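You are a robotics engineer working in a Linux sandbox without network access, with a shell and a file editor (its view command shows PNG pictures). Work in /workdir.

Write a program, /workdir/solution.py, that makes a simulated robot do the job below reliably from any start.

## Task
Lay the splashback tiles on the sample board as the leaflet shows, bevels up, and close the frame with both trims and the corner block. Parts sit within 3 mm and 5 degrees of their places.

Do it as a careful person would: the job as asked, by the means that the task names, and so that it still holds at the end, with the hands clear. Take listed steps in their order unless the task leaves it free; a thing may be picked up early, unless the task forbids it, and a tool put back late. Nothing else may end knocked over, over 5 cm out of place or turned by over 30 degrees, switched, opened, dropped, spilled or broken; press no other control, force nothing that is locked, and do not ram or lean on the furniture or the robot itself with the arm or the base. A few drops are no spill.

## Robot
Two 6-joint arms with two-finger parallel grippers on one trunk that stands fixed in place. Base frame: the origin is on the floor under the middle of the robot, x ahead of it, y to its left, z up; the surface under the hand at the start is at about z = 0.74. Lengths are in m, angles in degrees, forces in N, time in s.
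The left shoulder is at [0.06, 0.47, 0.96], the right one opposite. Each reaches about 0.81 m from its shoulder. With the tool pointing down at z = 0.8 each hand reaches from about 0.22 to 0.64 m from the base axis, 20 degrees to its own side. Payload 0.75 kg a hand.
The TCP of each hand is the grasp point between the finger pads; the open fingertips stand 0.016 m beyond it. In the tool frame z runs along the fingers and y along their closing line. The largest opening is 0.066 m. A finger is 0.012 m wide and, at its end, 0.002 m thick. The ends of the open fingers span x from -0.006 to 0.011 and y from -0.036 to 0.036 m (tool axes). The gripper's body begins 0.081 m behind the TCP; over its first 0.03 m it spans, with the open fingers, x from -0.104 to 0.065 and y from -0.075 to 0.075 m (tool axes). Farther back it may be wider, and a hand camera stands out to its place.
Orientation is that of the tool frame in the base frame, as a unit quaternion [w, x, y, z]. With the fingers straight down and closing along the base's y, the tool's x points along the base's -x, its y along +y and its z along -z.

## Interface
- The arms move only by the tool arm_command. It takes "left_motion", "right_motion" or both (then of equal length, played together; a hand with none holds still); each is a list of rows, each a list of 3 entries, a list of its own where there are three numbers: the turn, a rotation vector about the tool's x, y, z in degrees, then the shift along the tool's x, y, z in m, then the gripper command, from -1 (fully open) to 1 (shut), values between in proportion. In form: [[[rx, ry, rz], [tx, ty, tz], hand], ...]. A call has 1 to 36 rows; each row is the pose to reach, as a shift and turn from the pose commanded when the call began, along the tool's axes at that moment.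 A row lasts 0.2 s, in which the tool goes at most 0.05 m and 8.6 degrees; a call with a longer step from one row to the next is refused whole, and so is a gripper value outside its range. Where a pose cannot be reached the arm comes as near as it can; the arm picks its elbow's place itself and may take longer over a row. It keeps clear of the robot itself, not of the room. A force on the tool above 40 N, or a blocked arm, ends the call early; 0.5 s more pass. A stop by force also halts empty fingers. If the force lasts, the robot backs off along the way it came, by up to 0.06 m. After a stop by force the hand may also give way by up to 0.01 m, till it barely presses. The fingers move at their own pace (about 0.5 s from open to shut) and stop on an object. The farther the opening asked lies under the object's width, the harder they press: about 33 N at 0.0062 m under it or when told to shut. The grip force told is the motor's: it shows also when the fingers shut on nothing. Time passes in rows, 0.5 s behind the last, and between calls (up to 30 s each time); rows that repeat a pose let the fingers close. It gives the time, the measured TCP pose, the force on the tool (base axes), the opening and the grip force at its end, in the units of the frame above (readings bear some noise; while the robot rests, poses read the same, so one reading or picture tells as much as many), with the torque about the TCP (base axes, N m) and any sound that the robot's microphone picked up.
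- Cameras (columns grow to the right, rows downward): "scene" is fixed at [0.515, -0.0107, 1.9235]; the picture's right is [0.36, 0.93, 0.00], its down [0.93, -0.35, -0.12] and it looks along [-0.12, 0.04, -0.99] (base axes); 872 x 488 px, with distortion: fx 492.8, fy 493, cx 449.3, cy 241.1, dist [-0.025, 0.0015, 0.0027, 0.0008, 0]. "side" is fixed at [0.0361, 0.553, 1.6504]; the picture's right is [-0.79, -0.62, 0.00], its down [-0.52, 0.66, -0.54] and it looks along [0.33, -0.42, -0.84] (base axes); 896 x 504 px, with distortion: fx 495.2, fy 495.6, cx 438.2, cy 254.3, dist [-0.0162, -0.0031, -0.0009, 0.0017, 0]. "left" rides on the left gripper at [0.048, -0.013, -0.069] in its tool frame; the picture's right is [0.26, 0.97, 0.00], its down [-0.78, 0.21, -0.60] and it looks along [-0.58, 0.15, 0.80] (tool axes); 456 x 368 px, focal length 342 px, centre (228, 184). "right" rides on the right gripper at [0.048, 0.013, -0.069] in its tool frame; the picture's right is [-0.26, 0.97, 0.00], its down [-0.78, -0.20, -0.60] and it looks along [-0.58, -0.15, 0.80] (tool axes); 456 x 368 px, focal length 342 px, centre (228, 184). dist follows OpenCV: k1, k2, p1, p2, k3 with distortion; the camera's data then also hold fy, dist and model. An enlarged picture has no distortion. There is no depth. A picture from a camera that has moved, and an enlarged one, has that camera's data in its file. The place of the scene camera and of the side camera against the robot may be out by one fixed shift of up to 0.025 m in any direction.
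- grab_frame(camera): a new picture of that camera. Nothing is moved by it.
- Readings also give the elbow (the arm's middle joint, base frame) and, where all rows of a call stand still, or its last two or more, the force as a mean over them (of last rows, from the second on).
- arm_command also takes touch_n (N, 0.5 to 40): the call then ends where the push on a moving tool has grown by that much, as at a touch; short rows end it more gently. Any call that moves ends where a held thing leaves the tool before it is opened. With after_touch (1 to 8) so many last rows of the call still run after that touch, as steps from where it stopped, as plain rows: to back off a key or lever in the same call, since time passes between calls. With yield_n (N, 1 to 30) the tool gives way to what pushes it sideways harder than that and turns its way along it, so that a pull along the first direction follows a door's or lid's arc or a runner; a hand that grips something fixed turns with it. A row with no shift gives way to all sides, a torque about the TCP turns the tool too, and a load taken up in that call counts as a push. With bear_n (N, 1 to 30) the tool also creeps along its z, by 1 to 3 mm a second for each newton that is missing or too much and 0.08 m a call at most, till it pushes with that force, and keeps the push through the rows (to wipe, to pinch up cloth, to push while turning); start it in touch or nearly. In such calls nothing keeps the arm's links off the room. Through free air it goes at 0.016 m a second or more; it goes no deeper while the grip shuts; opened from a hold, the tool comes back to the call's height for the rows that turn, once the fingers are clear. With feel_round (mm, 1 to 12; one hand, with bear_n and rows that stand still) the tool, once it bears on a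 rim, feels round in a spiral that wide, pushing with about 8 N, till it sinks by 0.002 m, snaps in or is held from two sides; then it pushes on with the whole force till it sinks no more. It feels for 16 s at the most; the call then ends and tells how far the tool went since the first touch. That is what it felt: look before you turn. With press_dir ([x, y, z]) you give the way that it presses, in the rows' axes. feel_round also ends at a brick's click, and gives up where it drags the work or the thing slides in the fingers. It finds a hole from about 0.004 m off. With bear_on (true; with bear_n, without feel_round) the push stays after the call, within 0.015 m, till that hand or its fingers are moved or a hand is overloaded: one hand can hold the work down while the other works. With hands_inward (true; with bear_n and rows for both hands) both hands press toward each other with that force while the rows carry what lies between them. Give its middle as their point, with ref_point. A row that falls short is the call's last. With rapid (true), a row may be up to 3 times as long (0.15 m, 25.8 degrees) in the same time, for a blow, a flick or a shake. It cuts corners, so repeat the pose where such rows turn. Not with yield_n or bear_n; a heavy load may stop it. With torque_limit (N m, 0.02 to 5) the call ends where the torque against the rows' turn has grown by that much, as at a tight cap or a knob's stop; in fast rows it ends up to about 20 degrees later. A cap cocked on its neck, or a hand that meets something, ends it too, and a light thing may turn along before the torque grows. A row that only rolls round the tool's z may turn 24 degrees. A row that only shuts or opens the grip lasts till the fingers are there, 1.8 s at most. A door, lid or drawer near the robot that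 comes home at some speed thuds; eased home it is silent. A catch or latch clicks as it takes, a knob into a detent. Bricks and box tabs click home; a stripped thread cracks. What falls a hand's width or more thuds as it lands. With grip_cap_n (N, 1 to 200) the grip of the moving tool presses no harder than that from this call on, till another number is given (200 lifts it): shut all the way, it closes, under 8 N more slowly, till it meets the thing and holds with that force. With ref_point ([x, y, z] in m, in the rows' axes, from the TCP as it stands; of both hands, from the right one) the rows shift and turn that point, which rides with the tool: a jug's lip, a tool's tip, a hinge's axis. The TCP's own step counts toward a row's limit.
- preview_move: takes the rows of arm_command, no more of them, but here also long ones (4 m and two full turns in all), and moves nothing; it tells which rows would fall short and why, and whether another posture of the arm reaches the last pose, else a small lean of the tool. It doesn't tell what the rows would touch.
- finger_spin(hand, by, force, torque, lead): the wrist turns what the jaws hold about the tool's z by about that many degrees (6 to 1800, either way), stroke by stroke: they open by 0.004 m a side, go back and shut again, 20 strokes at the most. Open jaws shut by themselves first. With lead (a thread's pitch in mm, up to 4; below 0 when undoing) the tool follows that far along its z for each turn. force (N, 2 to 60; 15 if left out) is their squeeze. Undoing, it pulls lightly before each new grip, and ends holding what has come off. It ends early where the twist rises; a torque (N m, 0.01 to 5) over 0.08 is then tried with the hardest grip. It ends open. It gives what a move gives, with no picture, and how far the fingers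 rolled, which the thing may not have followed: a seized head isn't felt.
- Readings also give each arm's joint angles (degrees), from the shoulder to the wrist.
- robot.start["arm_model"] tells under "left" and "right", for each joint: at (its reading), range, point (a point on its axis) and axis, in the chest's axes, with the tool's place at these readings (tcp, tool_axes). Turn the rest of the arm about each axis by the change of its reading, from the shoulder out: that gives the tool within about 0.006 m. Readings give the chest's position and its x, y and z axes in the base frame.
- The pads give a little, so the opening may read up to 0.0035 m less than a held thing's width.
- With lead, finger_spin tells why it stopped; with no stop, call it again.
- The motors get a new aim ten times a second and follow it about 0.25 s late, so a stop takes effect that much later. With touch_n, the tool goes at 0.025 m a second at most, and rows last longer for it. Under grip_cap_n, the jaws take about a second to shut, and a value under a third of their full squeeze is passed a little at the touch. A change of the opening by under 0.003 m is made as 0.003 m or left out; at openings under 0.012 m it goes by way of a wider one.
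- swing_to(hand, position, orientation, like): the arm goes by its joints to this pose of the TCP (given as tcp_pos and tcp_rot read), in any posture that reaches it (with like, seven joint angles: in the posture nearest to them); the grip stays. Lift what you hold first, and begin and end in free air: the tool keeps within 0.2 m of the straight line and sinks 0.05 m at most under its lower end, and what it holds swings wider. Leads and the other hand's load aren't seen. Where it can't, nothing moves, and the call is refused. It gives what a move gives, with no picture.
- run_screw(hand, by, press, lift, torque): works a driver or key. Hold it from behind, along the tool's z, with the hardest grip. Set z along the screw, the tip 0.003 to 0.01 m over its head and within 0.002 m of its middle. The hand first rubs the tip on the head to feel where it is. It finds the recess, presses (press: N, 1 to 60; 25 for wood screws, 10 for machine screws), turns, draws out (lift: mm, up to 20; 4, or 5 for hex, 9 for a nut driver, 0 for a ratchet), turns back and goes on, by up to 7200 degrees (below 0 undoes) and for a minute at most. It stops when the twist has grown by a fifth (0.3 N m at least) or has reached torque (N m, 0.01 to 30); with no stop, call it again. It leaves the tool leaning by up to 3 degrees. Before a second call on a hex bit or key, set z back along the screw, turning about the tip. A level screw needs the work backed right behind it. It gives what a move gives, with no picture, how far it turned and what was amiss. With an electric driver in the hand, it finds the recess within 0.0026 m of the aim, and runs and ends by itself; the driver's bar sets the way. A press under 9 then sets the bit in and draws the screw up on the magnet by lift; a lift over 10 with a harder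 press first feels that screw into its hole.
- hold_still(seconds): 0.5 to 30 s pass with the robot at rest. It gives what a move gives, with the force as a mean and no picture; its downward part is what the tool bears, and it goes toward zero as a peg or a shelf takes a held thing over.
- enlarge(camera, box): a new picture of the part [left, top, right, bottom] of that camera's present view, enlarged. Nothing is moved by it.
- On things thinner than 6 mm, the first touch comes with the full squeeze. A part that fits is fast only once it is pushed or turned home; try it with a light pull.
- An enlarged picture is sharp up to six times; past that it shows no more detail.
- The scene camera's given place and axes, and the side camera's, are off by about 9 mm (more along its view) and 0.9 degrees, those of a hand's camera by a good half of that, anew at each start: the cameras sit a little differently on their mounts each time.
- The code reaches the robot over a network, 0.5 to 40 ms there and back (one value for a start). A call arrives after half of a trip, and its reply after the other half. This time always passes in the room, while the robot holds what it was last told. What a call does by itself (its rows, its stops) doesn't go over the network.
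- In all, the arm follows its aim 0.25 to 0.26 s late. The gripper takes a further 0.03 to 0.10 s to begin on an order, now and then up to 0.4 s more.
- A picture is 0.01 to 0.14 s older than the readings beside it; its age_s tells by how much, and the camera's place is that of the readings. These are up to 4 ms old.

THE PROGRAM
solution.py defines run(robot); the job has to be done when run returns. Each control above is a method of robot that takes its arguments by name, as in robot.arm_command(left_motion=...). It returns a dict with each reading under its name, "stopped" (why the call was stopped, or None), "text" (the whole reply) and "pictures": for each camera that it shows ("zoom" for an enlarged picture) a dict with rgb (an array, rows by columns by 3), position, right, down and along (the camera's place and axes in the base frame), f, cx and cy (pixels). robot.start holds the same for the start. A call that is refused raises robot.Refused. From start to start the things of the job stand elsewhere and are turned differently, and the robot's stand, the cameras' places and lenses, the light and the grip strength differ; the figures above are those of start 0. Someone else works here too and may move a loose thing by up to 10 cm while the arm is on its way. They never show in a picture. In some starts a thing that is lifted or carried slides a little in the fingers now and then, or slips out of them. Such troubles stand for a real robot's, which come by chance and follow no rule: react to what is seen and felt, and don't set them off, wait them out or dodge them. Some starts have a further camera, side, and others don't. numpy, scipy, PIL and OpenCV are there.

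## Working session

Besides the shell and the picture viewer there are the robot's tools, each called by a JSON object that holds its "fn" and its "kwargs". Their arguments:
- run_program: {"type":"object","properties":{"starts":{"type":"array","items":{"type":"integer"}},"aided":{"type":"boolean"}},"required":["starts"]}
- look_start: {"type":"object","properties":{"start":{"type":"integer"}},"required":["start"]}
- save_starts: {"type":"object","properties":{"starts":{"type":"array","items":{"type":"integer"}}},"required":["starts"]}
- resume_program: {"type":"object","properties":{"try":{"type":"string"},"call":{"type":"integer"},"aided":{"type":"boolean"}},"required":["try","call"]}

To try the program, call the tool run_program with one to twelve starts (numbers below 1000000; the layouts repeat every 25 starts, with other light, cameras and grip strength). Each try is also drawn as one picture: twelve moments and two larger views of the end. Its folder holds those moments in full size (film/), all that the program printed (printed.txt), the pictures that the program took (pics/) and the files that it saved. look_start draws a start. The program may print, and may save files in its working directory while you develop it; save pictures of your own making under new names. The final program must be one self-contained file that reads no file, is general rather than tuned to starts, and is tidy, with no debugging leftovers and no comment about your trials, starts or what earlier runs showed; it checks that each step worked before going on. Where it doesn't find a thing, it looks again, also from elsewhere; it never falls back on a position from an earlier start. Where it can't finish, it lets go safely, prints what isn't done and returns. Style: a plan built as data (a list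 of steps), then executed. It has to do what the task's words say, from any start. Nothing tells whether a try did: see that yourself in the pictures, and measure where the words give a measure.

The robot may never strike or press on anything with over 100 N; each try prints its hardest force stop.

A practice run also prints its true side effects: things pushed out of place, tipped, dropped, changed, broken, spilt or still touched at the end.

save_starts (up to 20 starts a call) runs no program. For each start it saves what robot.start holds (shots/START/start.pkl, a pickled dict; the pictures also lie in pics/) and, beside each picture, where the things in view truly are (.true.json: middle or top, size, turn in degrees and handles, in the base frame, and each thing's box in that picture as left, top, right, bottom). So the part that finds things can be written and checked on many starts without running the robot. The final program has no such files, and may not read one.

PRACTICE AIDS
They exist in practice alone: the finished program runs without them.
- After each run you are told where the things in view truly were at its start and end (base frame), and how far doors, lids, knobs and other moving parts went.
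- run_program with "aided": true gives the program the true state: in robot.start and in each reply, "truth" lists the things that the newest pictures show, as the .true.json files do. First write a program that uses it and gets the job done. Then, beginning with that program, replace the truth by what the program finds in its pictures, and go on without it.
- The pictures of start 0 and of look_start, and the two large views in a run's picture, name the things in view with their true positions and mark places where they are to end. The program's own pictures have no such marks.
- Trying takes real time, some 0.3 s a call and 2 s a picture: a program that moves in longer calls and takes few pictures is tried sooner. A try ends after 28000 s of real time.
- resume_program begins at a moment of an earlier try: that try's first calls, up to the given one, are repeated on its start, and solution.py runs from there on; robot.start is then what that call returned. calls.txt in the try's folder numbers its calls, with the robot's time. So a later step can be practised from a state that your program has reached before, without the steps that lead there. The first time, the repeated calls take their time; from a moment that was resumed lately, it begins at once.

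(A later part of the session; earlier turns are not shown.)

```bash
cd /workdir && ls && wc -l src/*.py && python3 sm.py 022
```

```text
__pycache__
dev_board0.py
devlib.py
e1.py
e2.py
e3.py
e4.py
ed.py
lib0.py
mk.sh
mont.py
mont2.py
pics
runs
shots
show.py
simall.sh
sm.py
solution.py
src
start0
t1.py
t10.py
t11.py
t12.py
t13.py
t14.py
t15.py
t16.py
t17.py
t18.py
t19.py
t2.py
t20.py
t21.py
t22.py
t23.py
t24.py
t25.py
t26.py
t3.py
t4.py
t5.py
t6.py
t7.py
t8.py
t9.py
thr.py
tr.sh
v
x1.py
x2.py
x3.py
x4.py
x_common.py
x_dev.py
x_drop.py
x_exp.py
x_pins.py
   105 src/a_base.py
   143 src/b_shapes.py
   230 src/c_fit.py
    78 src/d1_find.py
   263 src/d2_room.py
    73 src/e_fingers.py
    50 src/f_kin.py
   177 src/g_arm.py
   350 src/h_plan.py
   319 src/i_hands.py
   221 src/j_job.py
  2009 total
== runs/022_start3/trace.txt
   0 prepare :
  79 lay black 1 1: Cl37 Pl Pl 0:-9.8,-4.6 Pl 0:1.1,0.1
 164 lay black 1 2: Cr35 Pr 0:1.0,-1.3 Brdrag(-0.0) Cr37 Pr 0:1.0,0.8 Brdrag(0.0) Cr37 Pr Pr 1:-10.4,-5.6/3 Pr 1:0.8,-5.5 Pr 1:0.7,0.9
 414 lay black 1 3: Cl30 Cr30 ![Trouble: the black tile is not where it should be.] Cr30 DROP(-88.9 -207.9 34.8 ) ![Trouble: dropped for a test.] Cr30 Pr 1:0.7,1.8 2:-8.5,-2.2 Pr 1:0.7,0.7 2:1.0,-1.2 Pr 2:1.0,1.7
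 567 check black 1 1: 1:0.7,1.0
 567 lay half 2 1: Cr43 ![Trouble: the half tile cannot be set down as it is held.] Cl43 DROP(-92.4 -39.7 39.3 ) ![Trouble: dropped for a test.] 3:-17.7,-14.9 Cl37 3:-12.4,-2.3 Pl 3:1.2,-1.0 Pl Pl Pr 3:1.4,0.8
 726 lay grey 2 2: Cl37 Pr 4:-19.1,-2.9/3 Pr 4:0.4,-2.1/-1 Pr 4:0.5,1.6
 819 lay grey 2 3: Cl0 DROP(-215.8 75.7 40.9 ) ![Trouble: dropped for a test.] Cl22 11:15.1,4.6 Cr30 ![Trouble: the grey tile does not lie well in the fingers.] Cr30 DROP(-93.4 -192.6 34.5 ) ![Trouble: dropped for a test.] 5:-16.3,4.2 missing ['grey tile'] SCOUT Pr 4:0.6,-0.8 5:0.9,-0.1
1000 lay half 2 4: Cr12 6:-1.2,-13.7 Pr 6:-0.9,0.3 Pr 3:1.4,0.3 4:0.6,3.7 6:-0.0,-0.0
1068 check half 2 1: 3:1.4,0.9 missing ['grey tile'] Cl35 4:1.4,0.3 3:1.5,1.7 4:1.5,-0.7
1115 lay black 3 1: ![Trouble: no black tile can be reached.] ![Trouble: no black tile can be reached.] ![Trouble: no black tile can be reached.] ![Trouble: no black tile can be reached.] ![Trouble: no black tile can be reached.] ![Trouble: no black tile can be reached.] ![Trouble: no black tile can be reached.] ![Trouble: no black tile can be reached.] ![Not done: the black tile in row 3, place 1; the green tile in row 3, p]
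```

```bash
cd /workdir && cat src/a_base.py src/b_shapes.py src/c_fit.py
```

```text
"""Lays the splashback sample: four rows of tiles, then the corner block and both trims."""
import itertools
from dataclasses import dataclass
from functools import cached_property

import cv2
import numpy as np
from scipy.linalg import block_diag
from scipy.optimize import linprog
from scipy.spatial.transform import Rotation

MM = 1e-3
DEG = np.pi / 180
TABLE_Z = 0.74
UP = np.array([0.0, 0.0, 1.0])


# ---------------------------------------------------------------- geometry

def turn(vector):
    return cv2.Rodrigues(np.asarray(vector, float))[0]


def turn_vector(rotation):
    return Rotation.from_matrix(rotation).as_rotvec()


def rot_x(a):
    c, s = np.cos(a), np.sin(a)
    return np.array([[1, 0, 0], [0, c, -s], [0, s, c]])


def rot_y(a):
    c, s = np.cos(a), np.sin(a)
    return np.array([[c, 0, s], [0, 1, 0], [-s, 0, c]])


def rot_z(a):
    c, s = np.cos(a), np.sin(a)
    return np.array([[c, -s, 0], [s, c, 0], [0, 0, 1]])


def frame(rotation=None, place=(0, 0, 0)):
    pose = np.eye(4)
    if rotation is not None:
        pose[:3, :3] = rotation
    pose[:3, 3] = place
    return pose


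def flat(x, y, z, yaw=0.0):
    return frame(rot_z(yaw), (x, y, z))


def inverse(pose):
    return frame(pose[:3, :3].T, -pose[:3, :3].T @ pose[:3, 3])


def apply(pose, points):
    return np.asarray(points) @ pose[:3, :3].T + pose[:3, 3]


def shifted(pose, shift):
    return frame(pose[:3, :3], pose[:3, 3] + shift)


def nudged(pose, step):
    """The pose moved by step: a shift, then a turn about its own origin, both in outer axes."""
    return frame(turn(step[3:]) @ pose[:3, :3], pose[:3, 3] + step[:3])


def difference(pose, origin):
    """The step that nudges origin to pose."""
    return np.r_[pose[:3, 3] - origin[:3, 3], turn_vector(pose[:3, :3] @ origin[:3, :3].T)]


def rates(function, values):
    """How the pose that the function gives changes with each of the values."""
    pose = function(values)
    return np.array([difference(function(values + step), pose) / 1e-6 for step in np.eye(len(values)) * 1e-6]).T


def yaw_of(pose):
    return np.arctan2(pose[1, 0], pose[0, 0])


def wrap(angle, period=2 * np.pi):
    return (angle + period / 2) % period - period / 2


def unit(vector):
    return vector / (np.linalg.norm(vector, axis=-1, keepdims=True) + 1e-12)


def heading(angle):
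    return np.array([np.cos(angle), np.sin(angle), 0.0])


def lattice(xs, ys, zs):
    return list(itertools.product(np.linspace(*xs), np.linspace(*ys), np.linspace(*zs)))


def spread(shift, height, tilt, yaw):
    """Standard deviations of a step, from millimetres and degrees."""
    return np.array([shift * MM, shift * MM, height * MM, tilt * DEG, tilt * DEG, yaw * DEG])


# ---------------------------------------------------------------- the things of the job

# Tints as log(red / green), log(green / blue) under white light.
TINTS = {"wood": (0.20, 0.36), "neutral": (0.0, -0.02), "green": (-0.75, 0.30),
         "blue": (-0.28, -0.22), "oak": (0.34, 0.37), "brass": (0.08, 0.55)}


class Prism:
    """An upright convex solid whose top edge may be bevelled; stations line its sides."""

    def __init__(self, corners, bottom, top, tint, bevel=(0.0, 0.0), pitch=3 * MM):
        corners = np.asarray(corners, float)
        sides = np.roll(corners, -1, 0) - corners
        width, drop = bevel
        self.corners, self.bottom, self.top, self.tint = corners, bottom, top, tint
        normals, offsets = [UP, -UP], [top, -bottom]
        points, along, outward = [], [], []
        for corner, side in zip(corners, sides):
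            length = np.linalg.norm(side)
            tangent = np.r_[side / length, 0.0]
            out = np.cross(tangent, UP)
            start = np.r_[corner, 0.0]
            normals.append(out)
            offsets.append(out @ start)
            if width:
                slope = unit(out * drop + UP * width)
                normals.append(slope)
                offsets.append(slope @ (start + UP * (top - drop)))
            margin = min(length / 2, max(width, 1.5 * MM))
            for t in np.linspace(margin, length - margin, 1 + int((length - 2 * margin) / pitch)):
                foot = start + tangent * t
                crease = foot - out * width + UP * top if width else np.full(3, np.nan)
                points.append([foot + UP * bottom, foot + UP * (top - drop), crease])
                along.append(tangent)
                outward.append(out)
        self.normals, self.offsets = np.array(normals), np.array(offsets)
        self.points, self.along, self.outward = map(np.array, (points, along, outward))
        self.middle = np.r_[corners.mean(0), (bottom + top) / 2]
        self.radius = np.linalg.norm(np.r_[corners[0], top] - self.middle)

    def depth(self, points):
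        """How far each point lies inside; negative outside."""
        return (self.offsets - points @ self.normals.T).min(-1)


def rectangle(x, y, length, width):
    return np.array([(-1, -1), (1, -1), (1, 1), (-1, 1)]) * (length / 2, width / 2) + (x, y)


def circle(x, y, radius, sides=8):
    angles = (np.arange(sides) + 0.5) * 2 * np.pi / sides
    return np.c_[np.cos(angles), np.sin(angles)] * radius / np.cos(np.pi / sides) + (x, y)


@dataclass(eq=False)
class Shape:
    """A thing's solids in its own frame: origin under its middle, x along its length."""
    solids: list
    size: tuple
    holes: tuple = ()

    @property
    def period(self):
        return np.pi if self.size[0] > 1.5 * self.size[1] else np.pi / 2

    @property
    def turns(self):
        return [flat(0, 0, 0, yaw) for yaw in np.arange(0, 6.2, self.period)]

    @property
    def corners(self):
        return np.c_[self.solids[0].corners, np.zeros(4)]

    @cached_property
    def sole(self):
        """Points all over its underside, closer together than a pin is wide."""
        xs, ys = (np.linspace(-side / 2, side / 2, int(side / (4 * MM)) + 2) for side in self.size[:2])
        return np.array(list(itertools.product(xs, ys, [4 * MM])))


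def tile_shape(length, tint):
    size = (length, TILE_WIDTH, TILE_HEIGHT)
    return Shape([Prism(rectangle(0, 0, *size[:2]), 0, TILE_HEIGHT, tint, BEVEL)], size)


def trim_shape(length, width, tint, holes):
    solids = [Prism(rectangle(0, 0, length, width), 0, TRIM_HEIGHT, tint)]
    solids += [Prism(circle(x, 0, HOLE_RADIUS), TRIM_HEIGHT, TRIM_HEIGHT + 0.05 * MM, "hole")
               for x in holes]
    return Shape(solids, (length, width, TRIM_HEIGHT), holes)


def board_shape():
    """Origin: on the table under the inner corner of the two fixed trims; x away, y left."""
    w, top = TRIM_WIDTH, SLAB + 13.1 * MM

    def box(near, far, right, left):
        return np.array([(near, right), (far, right), (far, left), (near, left)]) * MM

    solids = [Prism(box(-216.9, 15.9, -315.5, 15.9), 0, SLAB, "blue"),
              Prism(box(0.2, 15.8, -313.4, 15.8), SLAB, top, "oak"),
              Prism(box(-214.6, -0.8, 0.2, 15.8), SLAB, top, "oak")]
    solids += [Prism(circle(x, y, PIN_RADIUS), SLAB, SLAB + PIN_HEIGHT, "brass", PIN_TIP)
               for x, y in PINS]
    solids += [Prism(circle(x, y, SCREW_RADIUS), top, top + 0.5 * MM, "neutral") for x, y in SCREWS]
    return Shape(solids, (DEPTH + 2 * w, SPAN + 2 * w, top))


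TILE_LENGTH, TILE_WIDTH, TILE_HEIGHT = 98.6 * MM, 49.15 * MM, 9.5 * MM
BEVEL = (6 * MM, 2.3 * MM)
TRIM_WIDTH, TRIM_HEIGHT, HOLE_RADIUS = 16 * MM, 13.4 * MM, 3.7 * MM
DEPTH, SPAN, SLAB = 199 * MM, 297.8 * MM, 11.6 * MM
PIN_RADIUS, PIN_HEIGHT, PIN_TIP = 2.9 * MM, 12 * MM, (1.3 * MM, 1.5 * MM)
LONG_HOLE, SHORT_HOLE = 110 * MM, 70 * MM
SCREW_RADIUS = 4 * MM
NEAR_LINE, RIGHT_LINE = -DEPTH - TRIM_WIDTH / 2, -SPAN - TRIM_WIDTH / 2
PINS = [(NEAR_LINE, RIGHT_LINE)] + [(NEAR_LINE, -SPAN / 2 + s * LONG_HOLE) for s in (-1, 1)] \
    + [(-DEPTH / 2 + s * SHORT_HOLE, RIGHT_LINE) for s in (-1, 1)]
SCREWS = np.array([(8, 8), (8, -148.9), (8, -297.8), (-199, 8)]) * MM
SHAPES = {"black tile": tile_shape(TILE_LENGTH, "neutral"),
          "grey tile": tile_shape(TILE_LENGTH, "neutral"),
          "green tile": tile_shape(TILE_LENGTH, "green"),
          "half tile": tile_shape(TILE_WIDTH, "neutral"),
          "long trim": trim_shape(296.5 * MM, TRIM_WIDTH, "oak", (-LONG_HOLE, LONG_HOLE)),
          "short trim": trim_shape(197.4 * MM, TRIM_WIDTH, "oak", (-SHORT_HOLE, SHORT_HOLE)),
          "corner block": trim_shape(15.5 * MM, 15.5 * MM, "brass", (0.0,)),
          "board": board_shape()}


@dataclass(eq=False)
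class Thing:
    kind: str
    pose: np.ndarray

    @property
    def shape(self):
        return SHAPES[self.kind]

    @property
    def place(self):
        return self.pose[:3, 3]


# ---------------------------------------------------------------- fitting models to pictures

class View:
    """An undistorted picture; masks are convex pixel outlines of whatever hides the work."""

    def __init__(self, picture):
        self.rgb = picture["rgb"].astype(np.float32)
        self.f, self.centre = picture["f"], np.array([picture["cx"], picture["cy"]]) - 0.5
        axes = np.array([picture[name] for name in ("right", "down", "along")], float).T
        self.given = frame(Rotation.from_matrix(axes).as_matrix(), picture["position"])
        self.clear = np.ones(self.rgb.shape[:2], np.uint8)

    def project(self, camera, points):
        local = (points - camera[:3, 3]) @ camera[:3, :3]
        return self.centre + self.f * local[..., :2] / np.maximum(local[..., 2:], 1e-3)

    def rays(self, camera, pixels):
        local = np.c_[(pixels - self.centre) / self.f, np.ones(len(pixels))]
        return unit(local @ camera[:3, :3].T)

    def hide(self, camera, points):
        outline = cv2.convexHull(np.clip(self.project(camera, points), -2e4, 2e4).astype(np.int32))
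        cv2.fillConvexPoly(self.clear, outline, 0)

    def sample(self, pixels, image=None):
        """Values of the image at pixels (rows by columns by 2); zero outside it."""
        image = self.rgb if image is None else image
        return cv2.remap(image, pixels.astype(np.float32), None, cv2.INTER_LINEAR)

    def shows(self, pixels):
        if pixels.size == 0:
            return np.zeros(pixels.shape[:-1], bool)
        pixels = np.nan_to_num(pixels, nan=-9.0)
        return self.sample(pixels.reshape(-1, 1, 2), self.clear).reshape(pixels.shape[:-1]) > 0


def tint_of(rgb):
    logs = np.log(rgb + 6.0)
    return logs[..., :2] - logs[..., 1:]


def cast(eye, rays, things, inset=0.0):
    """Distance to the first solid along each ray, and that solid's tint."""
    distance = np.full(len(rays), np.inf)
    tints = np.tile(TINTS["wood"], (len(rays), 1))
    for thing in things:
        origin = (eye - thing.place) @ thing.pose[:3, :3]
        local = rays @ thing.pose[:3, :3]
        for solid in thing.shape.solids:
            if solid.tint == "hole":
                continue
            to_middle = solid.middle - origin
            near = np.flatnonzero(to_middle @ to_middle - (local @ to_middle) ** 2 < solid.radius ** 2)
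            rate = local[near] @ solid.normals.T
            at = (solid.offsets - inset - solid.normals @ origin) / np.where(rate == 0, 1e-12, rate)
            enter = np.where(rate < 0, at, -np.inf).max(1)
            leave = np.where(rate >= 0, at, np.inf).min(1)
            hit = (enter < leave) & (enter > 0) & (enter < distance[near])
            distance[near[hit]] = enter[hit]
            tints[near[hit]] = TINTS[solid.tint]
    return distance, tints


@dataclass
class Edges:
    """Model points, each with the pixel and the normal of the picture edge found for it."""
    view: View
    owner: np.ndarray
    end: np.ndarray
    local: np.ndarray
    pixel: np.ndarray
    normal: np.ndarray
    weight: np.ndarray


def find_edges(view, camera, things, reach):
    """Seeks every visible side of the things within reach pixels of where it is expected.

    A side shows up to three parallel lines (foot, shoulder, top of the bevel), which are sought
    together, and only where the tint changes across them as the model says it should.
    """
    solids = [(i, thing, solid) for i, thing in enumerate(things) for solid in thing.shape.solids]
    owner = np.concatenate([np.full(len(s.points), i) for i, _, s in solids])
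    end = np.concatenate([np.abs(s.outward[:, 0]) > 0.5 for _, _, s in solids])
    local = np.concatenate([s.points for _, _, s in solids])
    points = np.concatenate([apply(t.pose, s.points) for _, t, s in solids])
    along = np.concatenate([s.along @ t.pose[:3, :3].T for _, t, s in solids])
    inside = np.concatenate([np.tile(TINTS.get(s.tint, (np.nan, np.nan)), (len(s.points), 1))
                             for _, _, s in solids])
    eye = camera[:3, 3]
    pixels = view.project(camera, points)
    keep = view.shows(pixels[:, 1]) & ((points[:, 1] - eye) @ camera[:3, 2] > 0.03)
    owner, end, local, points, along, inside, pixels = (
        a[keep] for a in (owner, end, local, points, along, inside, pixels))
    rays = np.nan_to_num(points - eye).reshape(-1, 3)
    first, _ = cast(eye, unit(rays), things, 0.3 * MM)
    seen = (first > np.linalg.norm(rays, axis=1)).reshape(-1, 3) & ~np.isnan(points[..., 0])
    keep = seen[:, 1]
    owner, end, local, points, along, inside, pixels, seen = (
        a[keep] for a in (owner, end, local, points, along, inside, pixels, seen))
    pixel = pixels[:, 1]
    if len(pixel) == 0:
        return Edges(view, owner, end, local[:, 1], pixel, pixel, np.zeros(0))
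    tangent = unit(view.project(camera, points[:, 1] + along * MM) - pixel)
    normal = np.c_[-tangent[:, 1], tangent[:, 0]]
    lines = np.where(seen, np.nan_to_num(((pixels - pixel[:, None]) * normal[:, None]).sum(-1)), 0)
    seen &= np.abs(lines) < 30
    lines = np.where(seen, lines, 0)
    outer = np.maximum(lines[:, 0], 0) + 2.5
    _, outside = cast(eye, view.rays(camera, pixel + normal * outer[:, None]), things)

    pad = int(np.abs(lines).max()) + 6
    steps = np.arange(-reach - pad, reach + pad + 0.1, 0.5)
    track = pixel[:, None] + normal[:, None] * steps[None, :, None]
    profile = sum(view.sample(track + t * tangent[:, None]) for t in (-1.5, -0.5, 0.5, 1.5)) / 4
    free = view.sample(track, view.clear.astype(np.float32))
    slope = np.zeros(track.shape[:2], np.float32)
    slope[:, 2:-2] = np.linalg.norm(profile[:, 4:] - profile[:, :-4], axis=-1)
    slope = cv2.GaussianBlur(slope, (5, 1), 1.0) / (profile.mean((1, 2))[:, None] + 30)
    strength = np.sqrt(slope + 0.02) - np.sqrt(0.02)
    shifts = np.arange(-reach, reach + 0.1, 0.5)
    rows = np.tile(np.arange(len(pixel))[:, None], (1, len(shifts)))

    def at(image, offset):
        return view.sample(np.dstack([(shifts + offset[:, None] - steps[0]) * 2, rows]), image)

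    score = sum(at(strength, lines[:, k]) * seen[:, k:k + 1] for k in range(3))
    within, beyond = at(profile, np.full(len(pixel), -2.0)), at(profile, outer)
    step = np.nan_to_num(outside - inside)
    size = np.linalg.norm(step, axis=1)[:, None]
    change = tint_of(beyond) - tint_of(within)
    share = (change * step[:, None]).sum(-1) / (size ** 2 + 1e-9)
    agreement = np.where(size > 0.1, np.clip((share - 0.15) / 0.4, 0, 1), 0.5)
    darker = np.log((beyond.sum(-1) + 20) / (within.sum(-1) + 20))
    agreement = np.where(np.isnan(inside[:, :1]), np.clip(darker / 0.4, 0, 1), agreement)
    score *= agreement * (at(free, np.full(len(pixel), -3.0)) > 0.99) * (at(free, outer + 1) > 0.99)
    best = np.argmax(score * np.exp(-0.5 * (shifts / reach) ** 2), 1)
    index = np.arange(len(best))
    left, peak, right = (score[index, np.clip(best + k, 0, len(shifts) - 1)] for k in (-1, 0, 1))
    fine = 0.5 * (left - right) / np.minimum(left - 2 * peak + right, -1e-6)
    shift = shifts[best] + 0.5 * np.clip(fine, -1, 1)
    weight = np.clip((peak - 0.08) / 0.3, 0, 1) * (best > 0) * (best < len(shifts) - 1)
    return Edges(view, owner, end, local[:, 1], pixel + normal * shift[:, None], normal, weight)


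@dataclass
class Fit:
    """For each thing, the stations in sight and those that lie on an edge: [long sides, ends]."""
    camera: np.ndarray
    covariance: np.ndarray
    stations: dict
    matched: dict

    def share(self, *things):
        """The part of the things' visible outlines that lies on edges of the picture."""
        return sum(self.matched[t].sum() for t in things) / max(sum(self.stations[t].sum() for t in things), 1)

    def confirms(self, thing, least=10):
        stations, matched = self.stations[thing], self.matched[thing]
        return matched.sum() >= least and self.share(thing) > 0.6 and (matched >= 0.5 * stations - 1).all()

    def refutes(self, thing):
        return self.stations[thing].sum() >= 20 and self.share(thing) < 0.35


def fit(views, camera, covariance, things, doubts, reaches=(8, 4, 2), start=None, carried=False):
    """Adjusts the camera, and the things that have a doubt (in their own axes), to the views' edges.

    If the last thing is carried along with the camera, its doubt is that of its place in the hand.
    """
    free = [thing for thing in things if thing in doubts]
    priors = [camera] + [thing.pose for thing in free]
    axes = [block_diag(t.pose[:3, :3], t.pose[:3, :3]) / doubts[t] for t in free]
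    information = block_diag(np.linalg.inv(covariance), *(a @ a.T for a in axes))
    if carried:
        link = np.eye(len(information))
        link[-6:, :6] = -rates(lambda step: nudged(camera, step) @ inverse(camera) @ priors[-1], np.zeros(6))
        information = link.T @ information @ link
    column = np.array([6 + 6 * free.index(t) if t in free else -1 for t in things])
    camera = camera if start is None else start
    for reach in reaches:
        found = [find_edges(view, camera, things, reach) for view in views]
        for scale in (reach, reach / 2, reach / 3, reach / 3):
            now = [camera] + [thing.pose for thing in free]
            matrix = information.copy()
            pull = -information @ np.concatenate([difference(a, b) for a, b in zip(now, priors)])
            poses = np.array([thing.pose for thing in things])
            stations, matched = np.zeros((2, len(things), 2))
            for edges in found:
                view, owner = edges.view, edges.owner
                arm = np.einsum("nij,nj->ni", poses[owner, :3, :3], edges.local)
                points = arm + poses[owner, :3, 3]
                seen = (points - camera[:3, 3]) @ camera[:3, :3]
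                miss = ((view.project(camera, points) - edges.pixel) * edges.normal).sum(1)
                rate = np.c_[edges.normal, -(edges.normal * seen[:, :2]).sum(1) / seen[:, 2]]
                rate = rate * view.f / seen[:, 2:] @ camera[:3, :3].T
                jacobian = np.zeros((len(miss), len(pull)))
                jacobian[:, :6] = -np.c_[rate, np.cross(points - camera[:3, 3], rate)]
                moving = np.flatnonzero(column[owner] >= 0)
                jacobian[moving[:, None], column[owner[moving], None] + np.arange(6)] = \
                    np.c_[rate, np.cross(arm, rate)][moving]
                weight = edges.weight / (1 + (miss / scale) ** 2) ** 2 / max(scale, 1.0) ** 2
                matrix += jacobian.T @ (jacobian * weight[:, None])
                pull -= jacobian.T @ (weight * miss)
                side = (owner, edges.end.astype(int))
                np.add.at(stations, side, 1)
                close = np.abs(miss) < np.maximum(1.2, 0.45 * MM * view.f / seen[:, 2])
                np.add.at(matched, side, (edges.weight > 0.15) & close)
            step = np.linalg.solve(matrix, pull).reshape(-1, 6)
            camera = nudged(camera, step[0])
            for thing, own in zip(free, step[1:]):
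                thing.pose = nudged(thing.pose, own)
    return Fit(camera, np.linalg.inv(matrix)[:6, :6], dict(zip(things, stations)), dict(zip(things, matched)))


def align_roughly(view, camera, things, step=5, margin=14):
    """The camera, turned so that the tints of the model lie best on those of the picture."""
    height, width = (n // step for n in view.clear.shape)
    columns, rows = (np.arange(-margin, n + margin) * step + (step - 1) / 2 for n in (width, height))
    pixels = np.dstack(np.meshgrid(columns, rows))
    _, tints = cast(camera[:3, 3], view.rays(camera, pixels.reshape(-1, 2)), things)
    model = cv2.GaussianBlur(np.float32(tints.reshape(pixels.shape)), (0, 0), 1.0)
    inner = pixels[margin:-margin, margin:-margin]
    seen = tint_of(view.sample(inner, cv2.blur(view.rgb, (step, step))))
    score = cv2.matchTemplate(model, seen, cv2.TM_CCOEFF_NORMED, mask=np.float32(view.shows(inner)))
    row, column = np.unravel_index(np.argmax(np.nan_to_num(score, nan=-1, posinf=-1, neginf=-1)), score.shape)
    right, down = (np.array([column, row]) - margin) * step / view.f * 0.9
    return camera @ frame(turn([-down, right, 0]))
```

```bash
cd /workdir && cat src/d1_find.py src/d2_room.py
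```

```text
# ---------------------------------------------------------------- finding things on the table

CELL, MAP_Z = 2 * MM, TABLE_Z + 9 * MM


class TableMap:
    """The views laid flat on the table: rows run along x, columns along y."""

    def __init__(self, views, camera, low, high):
        self.low = np.array(low, float)
        xs, ys = (np.arange(a, b, CELL / 2) + CELL / 4 for a, b in zip(low, high))
        xs, ys = xs[:len(xs) // 2 * 2], ys[:len(ys) // 2 * 2]
        grid = np.dstack(np.meshgrid(xs, ys, indexing="ij") + (np.full((len(xs), len(ys)), MAP_Z),))
        rgb, known = np.zeros(grid.shape, np.float32), np.zeros(grid.shape[:2], np.float32)
        for view in sorted(views, key=lambda v: v.f):
            pixels = view.project(camera, grid)
            covered = view.sample(pixels, view.clear.astype(np.float32)) > 0.999
            rgb[covered], known[covered] = view.sample(pixels)[covered], 1
        self.rgb, known = (cv2.resize(a, None, fx=0.5, fy=0.5, interpolation=cv2.INTER_AREA) for a in (rgb, known))
        self.known = known > 0.99
        self.tint = tint_of(self.rgb)
        warm = self.known & (self.tint.sum(-1) > np.percentile(self.tint.sum(-1)[self.known], 50)) \
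            & (self.tint[..., 0] > 0)
        self.tint += np.float32(TINTS["wood"]) - np.median(self.tint[warm], 0)

    def point(self, cell):
        return self.low + (np.array(cell) + 0.5) * CELL

    def cells(self, points):
        return (np.asarray(points)[..., :2] - self.low) / CELL - 0.5

    def likeness(self, tint):
        """1 where the map has this tint, 0 where it is wood or unknown."""
        red, yellow = np.moveaxis(self.tint - np.float32(TINTS["wood"]), -1, 0)
        value = {"neutral": np.minimum(-(red + yellow) / 0.3, (red + 0.42) / 0.1),
                 "green": np.minimum((-red - 0.25) / 0.15, (yellow + 0.45) / 0.1),
                 "blue": np.minimum(-red / 0.3, (-yellow - 0.35) / 0.15),
                 "oak": (red - 0.3 * yellow) / 0.14,
                 "brass": np.minimum((yellow - 1.8 * red) / 0.3, np.minimum(yellow + 0.15, red + 0.35) / 0.1)}[tint]
        return np.clip(value, 0, 1) * self.known

    def search(self, tint, size, yaws, count=1):
        """The best places (score, x, y, yaw) of a rectangle of this tint, set off from around it."""
        likeness = self.likeness(tint).astype(np.float32)
        half = int(np.hypot(*size[:2]) / 2 / CELL) + 6
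        offsets = np.dstack(np.mgrid[-half:half + 1, -half:half + 1]) * CELL
        best, best_yaw = np.full(likeness.shape, -1.0, np.float32), np.zeros(likeness.shape)
        for yaw in yaws:
            out = (np.abs(offsets @ rot_z(yaw)[:2, :2]) - np.array(size[:2]) / 2).max(-1)
            core, ring = out < -1 * MM, (out > 2 * MM) & (out < 8 * MM)
            score = cv2.filter2D(likeness, -1, np.float32(core / core.sum() - ring / ring.sum()),
                                 borderType=cv2.BORDER_REPLICATE)
            best_yaw[score > best] = yaw
            best = np.maximum(best, score)
        places = []
        for _ in range(count):
            cell = np.unravel_index(np.argmax(best), best.shape)
            places.append((float(best[cell]), *self.point(cell), best_yaw[cell]))
            outline = rectangle(0, 0, *np.add(size[:2], size[1] * 0.8))
            self.paint(best, flat(*places[-1][1:3], 0, best_yaw[cell]), outline, -1)
        return places

    def paint(self, image, pose, outline, value):
        corners = apply(pose, np.c_[outline, np.zeros(len(outline))])
        cv2.fillConvexPoly(image, np.int32(np.round(self.cells(corners)[:, ::-1])), value)

    def blank_unchanged(self, before):
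        """Paints as bare wood all that looks as it did before."""
        change = cv2.blur(np.log((self.rgb + 20) / (before + 20)) * self.known[..., None], (2, 2))
        changed = cv2.morphologyEx(np.uint8(np.abs(change).max(-1) > 0.08), cv2.MORPH_CLOSE, np.ones((19, 19)))
        self.tint[changed == 0] = TINTS["wood"]

    def blank(self, pose, solid):
        """Paints a solid that is accounted for as bare wood."""
        middle = solid.corners.mean(0)
        self.paint(self.tint, pose, solid.corners + np.sign(solid.corners - middle) * 2 * MM, TINTS["wood"])


# ---------------------------------------------------------------- the room, by the scene camera

WORK_AREA = np.array([(0.17, -0.72), (0.95, 0.68)])
SCENE_FOCUS = 1500
STOCK = {"black tile": 5, "grey tile": 4, "green tile": 1, "half tile": 4,
         "long trim": 1, "short trim": 1, "corner block": 1}
SHEET_WIDTH, SHEET_HEIGHT, SHEET_LEAN, STAND_DEPTH = 0.42, 0.302, 30 * DEG, 0.195
SHEET_UP = np.array([np.sin(SHEET_LEAN), 0, np.cos(SHEET_LEAN)])
LYING, ASKEW = spread(6, 0.01, 0.01, 4), spread(6, 5, 6, 5)
KNOWN = np.diag(spread(0.01, 0.01, 0.001, 0.001) ** 2)


class Trouble(Exception):
    """Something is not as planned; the room has to be looked at again."""


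def near_misses(pose, shape):
    """The pose, and others near it from which a fit may begin."""
    swing = min(25 * DEG, 8 * MM / shape.size[0])
    return [pose @ flat(along * MM, across * MM, 0, turned * swing) for along, across, turned
            in ((0, 0, 0), (0, 0, 1), (0, 0, -1), (0, -4, 0), (0, 4, 0), (-6, 0, 0), (6, 0, 0))]


def sheet_outline(margin):
    """Points round the leaflet's sheet, in the frame of the middle of its foot."""
    corners = rectangle(SHEET_HEIGHT / 2, 0, SHEET_HEIGHT + 2 * margin, SHEET_WIDTH + 2 * margin)
    points = np.vstack([np.linspace(a, b, 30, False) for a, b in zip(corners, np.roll(corners, -1, 0))])
    return points[:, :1] * SHEET_UP + points[:, 1:] * (0, 1, 0) + 4 * MM * UP


def find_leaflet(table, eye, board):
    """The pose of the leaflet that stands behind the board, by the outline of its paper."""
    paper = cv2.blur(np.float32(table.likeness("neutral")), (3, 3))
    feet = np.array([(x, y, 0) for x in np.arange(15, 130, 3) for y in np.arange(-300, 0, 4)]) * MM
    feet, best = apply(board.pose, feet), (-np.inf, None)
    for yaw in yaw_of(board.pose) + np.arange(-16, 17, 1.5) * DEG:
        rays = feet[:, None] + np.vstack([sheet_outline(-5 * MM), sheet_outline(5 * MM)]) @ rot_z(yaw).T - eye
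        cells = np.float32(table.cells(eye + rays * (MAP_Z - eye[2]) / rays[..., 2:])[..., ::-1])
        inner, outer = np.split(cv2.remap(paper, cells, None, cv2.INTER_NEAREST), 2, 1)
        known = np.split(cv2.remap(np.uint8(table.known), cells, None, cv2.INTER_NEAREST), 2, 1)[1]
        score = ((inner - outer) * known).sum(1)
        best = max(best, (score.max(), flat(*feet[np.argmax(score)], yaw)), key=lambda pair: pair[0])
    return best[1]


def lightness(views, camera, tile):
    """Brightness of a tile's faces against its surroundings; gloss only ever adds, so the darker ones count."""
    x, y = np.array(tile.shape.size[:2]) / 2 - BEVEL[0] / 2
    line, z = np.linspace(-0.8, 0.8, 12), TILE_HEIGHT - BEVEL[1] / 2
    faces = [[(t * x, s * y, z) for t in line] for s in (-1, 1)] + [[(s * x, t * y, z) for t in line] for s in (-1, 1)]
    faces.append([(t * x * 0.8, t * y * 0.8, TILE_HEIGHT) for t in line])
    view = max(views, key=lambda v: v.shows(v.project(camera, apply(tile.pose, faces))).sum())
    pixels = view.project(camera, apply(tile.pose, faces))
    shades = sorted(np.median(face[shown]) for face, shown in zip(view.sample(pixels).mean(-1), view.shows(pixels))
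                    if shown.any())
    around = view.rgb[::4, ::4].reshape(-1, 3)
    wood = around[np.abs(tint_of(around) - TINTS["wood"]).max(1) < 0.15]
    return shades[len(shades) // 4] / np.median(wood.mean(1))


def find_hole(view, camera, pose):
    """The middle, in this pose's axes, of the dark disc in oak near its origin; None if it is hidden."""
    offsets = np.array(lattice((-14, 14, 113), (-4, 4, 33), (0, 0, 1))) * MM
    ring = np.array([heading(angle) for angle in np.arange(16) * np.pi / 8])
    inner, outer, wood = (view.sample(view.project(camera, apply(pose, offsets[:, None] + ring * radius)))
                          for radius in HOLE_RADIUS + np.array([-0.7, 0.7, 1.8]) * MM)
    contrast = np.minimum(np.log((outer.sum(-1) + 20) / (inner.sum(-1) + 20)), 1) * (tint_of(wood)[..., 0] > 0.15)
    best = np.argmax(contrast.sum(1))
    return offsets[best, :2] if (contrast[best] > 0.25).sum() >= 13 else None


class Room:
    """The board, the leaflet and the parts, as far as they have been seen."""

    def __init__(self, robot):
        self.robot, self.whole = robot, View(robot.start["pictures"]["scene"])
        self.camera = self.whole.given
        self.board = self.leaflet = self.front = self.memory = None
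        self.parts, self.stale = [], True

    @property
    def things(self):
        return [self.board] + self.parts

    def mask(self, view, camera):
        foot = np.array([(x, y, 0) for x in (0, STAND_DEPTH) for y in (-SHEET_WIDTH / 2, SHEET_WIDTH / 2)])
        points = apply(self.leaflet, np.vstack([sheet_outline(4 * MM), foot]))
        ahead = points[(points - camera[:3, 3]) @ camera[:3, 2] > 0.03]
        if len(ahead) > 2:
            view.hide(camera, ahead)

    def photograph(self, low, high, focus=SCENE_FOCUS):
        """Enlarged views from the scene camera that together show this part of the table."""
        size = np.array(self.whole.clear.shape[::-1])
        box = size * max(self.whole.f / focus, 1 / 6)
        grid = [(x, y, TABLE_Z) for x in np.linspace(low[0], high[0], 30) for y in np.linspace(low[1], high[1], 50)]
        pixels = self.whole.project(self.camera, np.array(grid))
        pixels = np.clip(pixels[((pixels > -10) & (pixels < size + 10)).all(1)], 0, size)
        if len(pixels) == 0:
            return []
        first, last = pixels.min(0), pixels.max(0) - box
        counts = np.ceil(np.maximum(last - first, 0) / (0.9 * box)).astype(int) + 1
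        lines = [np.linspace(a, b, n) if n > 1 else [(a + b) / 2] for a, b, n in zip(first, last, counts)]
        views = []
        for corner in np.clip(list(itertools.product(*lines)), 0, size - box):
            if (np.abs(pixels - corner - box / 2) < 0.45 * box).all(1).any():
                reply = self.robot.enlarge(camera="scene", box=[int(v) for v in (*corner, *(corner + box))])
                views.append(View(reply["pictures"]["zoom"]))
        return views

    def find_board(self, views):
        table = TableMap(views, self.camera, *WORK_AREA)
        size = np.array([DEPTH, SPAN]) + TRIM_WIDTH
        _, x, y, yaw = table.search("blue", size, np.arange(-10, 11, 2) * DEG)[0]
        board = Thing("board", flat(x, y, TABLE_Z, yaw) @ flat(*size / 2, 0))
        found = fit(views, self.camera, np.diag(spread(10, 20, 1, 1) ** 2), [board], {board: LYING}, (10, 6, 3, 2, 2))
        if not found.confirms(board):
            raise Trouble("the board is not seen")
        self.board, self.camera = board, found.camera
        self.leaflet = find_leaflet(TableMap(views, self.camera, WORK_AREA[0], WORK_AREA[1] + (0.2, 0)),
                                    self.camera[:3, 3], board)

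    def support(self, point):
        """The height of the table, or of the slab, under a point."""
        on_slab = self.board.shape.solids[0].depth(np.r_[apply(inverse(self.board.pose), point)[:2], SLAB / 2]) > 0
        return TABLE_Z + SLAB * on_slab

    def resting(self, shape, pose, things):
        """The pose in which a part that lies about here comes to rest on the table and on these things."""
        level = flat(*pose[:2, 3], TABLE_Z, yaw_of(pose))
        points = shape.sole * np.r_[1 - 5 * MM / np.array(shape.size[:2]), 0]
        for x in shape.holes:
            points = points[np.hypot(points[:, 0] - x, points[:, 1]) > HOLE_RADIUS + 1.5 * MM]
        eye = level[:3, 3] + 50 * UP
        rays = unit(apply(level, points) - eye)
        heights = np.maximum(50 + rays[:, 2] * cast(eye, rays, things)[0], 0)
        along, across, height = linprog([0, 0, 1], -(points + UP), -heights, bounds=(None, None)).x
        return level @ frame(rot_y(-np.arctan(along)) @ rot_x(np.arctan(across)), height * UP)

    def rests(self, part):
        """Whether the part lies flat on the table or the slab."""
        return np.abs(apply(part.pose, part.shape.corners)[:, 2] - self.support(part.place)).max() < 2.5 * MM

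    @property
    def ceiling(self):
        """The height above which the hand and its load may travel."""
        return TABLE_Z + SLAB + TRIM_HEIGHT + 14 * MM

    def headroom(self, points):
        """How far the points stay from the leaflet."""
        local = apply(inverse(self.leaflet), points)
        return np.max([-local @ rot_y(SHEET_LEAN)[:, 0], np.abs(local[:, 1]) - SHEET_WIDTH / 2,
                       local[:, 2] - SHEET_HEIGHT * SHEET_UP[2]], 0).min() - 6 * MM

    def clearance(self, points, level, skip=None):
        """How far the points stay from all that rises above this level."""
        gap = self.headroom(points) if points[:, 2].min() > level - 1.5 * MM else -np.inf
        points = points[points[:, 2] < level + 50 * MM]
        middle = points.mean(0)
        radius = np.linalg.norm(points - middle, axis=1).max() + 15 * MM
        for thing in self.things:
            origin = (middle - thing.place) @ thing.pose[:3, :3]
            for solid in thing.shape.solids if thing is not skip else ():
                if thing.place[2] + solid.top > level + 2 * MM \
                        and np.linalg.norm(origin - solid.middle) < radius + solid.radius:
                    gap = min(gap, -solid.depth((points - thing.place) @ thing.pose[:3, :3]).max())
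        return gap

    def examine(self, views, camera, kind, start):
        """The part of this kind that lies about here, if the pictures bear it out; it rests on lower things."""
        shape = SHAPES[kind]
        views = [v for v in views if v.shows(v.project(camera, apply(start, shape.corners))).any()]
        others = [t for t in self.things if np.linalg.norm(t.place - start[:3, 3]) < 0.25 or t is self.board]
        below = [t for t in others if t.place[2] < start[2, 3] - 2 * MM or t is self.board]
        results = []
        for pose in near_misses(start, shape) if views else ():
            part = Thing(kind, pose)
            for reaches in ((6, 3), (3, 2)):
                part.pose = self.resting(shape, part.pose, below)
                found = fit(views, camera, KNOWN, others + [part], {part: LYING if self.rests(part) else ASKEW}, reaches)
            if found.confirms(part) and all(np.linalg.norm((t.place - part.place)[:2]) > 6 * MM for t in others[1:]):
                results.append((found.share(part), part))
            if found.share(part) > 0.9 or found.share(part) < 0.25 and not results:
                break
        return max(results, key=lambda pair: pair[0])[1] if results else None

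    def missing(self, *kinds):
        return sum(STOCK[kind] for kind in kinds) - sum(part.kind in kinds for part in self.parts)

    def search(self, views, camera, before=None):
        """Adds the missing parts that can be seen: beside the known ones, or where it looked otherwise before."""
        table, settled = TableMap(views, camera, *WORK_AREA), []
        if before is not None:
            table.blank_unchanged(before)
            settled = list(self.parts)
        for solid in self.board.shape.solids[1:3]:
            table.blank(self.board.pose, solid)
        for kinds in (("grey tile", "black tile"), ("green tile",), ("half tile",),
                      ("long trim",), ("short trim",), ("corner block",)):
            if not self.missing(*kinds):
                continue
            for part in set(self.parts) - set(settled):
                table.blank(part.pose, part.shape.solids[0])
            shape, wanted = SHAPES[kinds[0]], [kind for kind in kinds if self.missing(kind) > 0]
            yaws = np.arange(0, shape.period, min(10 * DEG, 8 * MM / shape.size[0]))
            for score, x, y, yaw in table.search(shape.solids[0].tint, shape.size, yaws, self.missing(*kinds) + 8):
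                part = score > 0.3 and self.missing(*kinds) \
                    and self.examine(views, camera, wanted[0], flat(x, y, self.ceiling, yaw))
                if part:
                    part.kind = wanted[len(wanted) > 1 and int(lightness(views, camera, part) < 0.87)]
                    self.parts.append(part)

    def refine(self, trim):
        """Improves a held trim's pose by those of its holes that the arm does not hide."""
        rows, misses = [np.diag(1 / np.array([6 * MM, 0.5 * MM, 0.25 * DEG]))], [np.zeros(3)]
        for x in trim.shape.holes:
            mouth = trim.pose @ flat(x, 0, TRIM_HEIGHT)
            view, *_ = self.photograph(mouth[:2, 3] - 0.01, mouth[:2, 3] + 0.01, 2 * SCENE_FOCUS)
            offset = find_hole(view, self.camera, mouth)
            if offset is not None:
                rows.append(np.array([(1, 0, 0), (0, 1, x)]) / (0.3 * MM))
                misses.append(offset / (0.3 * MM))
        along, across, yaw = np.linalg.lstsq(np.vstack(rows), np.concatenate(misses), rcond=None)[0]
        trim.pose = trim.pose @ flat(along, across, 0, yaw)

    def recheck(self, views):
        """Brings the parts that these views show up to date; drops those that are gone."""
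        def shown(part):
            corners = apply(part.pose, part.shape.corners)
            return np.any([view.shows(view.project(self.camera, corners)) for view in views], 0).mean() > 0.7

        parts = list(filter(shown, self.parts))
        found = fit(views, self.camera, KNOWN, self.things, dict.fromkeys(parts, LYING), (5, 3, 2))
        for part in sorted(parts, key=found.share):
            if found.share(part) < 0.9 and found.stations[part].sum() >= 10:
                self.parts.remove(part)
                self.parts += filter(None, [self.examine(views, self.camera, part.kind, part.pose)])

    def survey(self, points=None):
        """Looks at the table round these points, or at all of it, and seeks what is missing."""
        views = self.photograph(*WORK_AREA if points is None else (points.min(0), points.max(0)))
        first, count = self.board is None, len(self.parts)
        if first:
            self.find_board(views)
        for view in views:
            self.mask(view, self.camera)
        if self.missing(*STOCK) and not first:
            self.search(views, self.camera, self.memory)
        self.recheck(views)
        if self.missing(*STOCK):
            self.search(views, self.camera)
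        self.stale = points is not None and (self.stale or len(self.parts) < count)
        table = TableMap(views, self.camera, *WORK_AREA)
        if first:
            self.camera = fit(views, self.camera, np.diag(spread(1, 10, 0.7, 0.01) ** 2), self.things,
                              dict.fromkeys(self.things, LYING), (4, 2, 2)).camera
            self.front = min(apply(t.pose, t.shape.corners)[:, 0].min() for t in self.things)
            self.memory = TableMap(views, self.camera, *WORK_AREA).rgb
        elif not self.missing(*STOCK):
            self.memory[table.known] = table.rgb[table.known]
        return views
```

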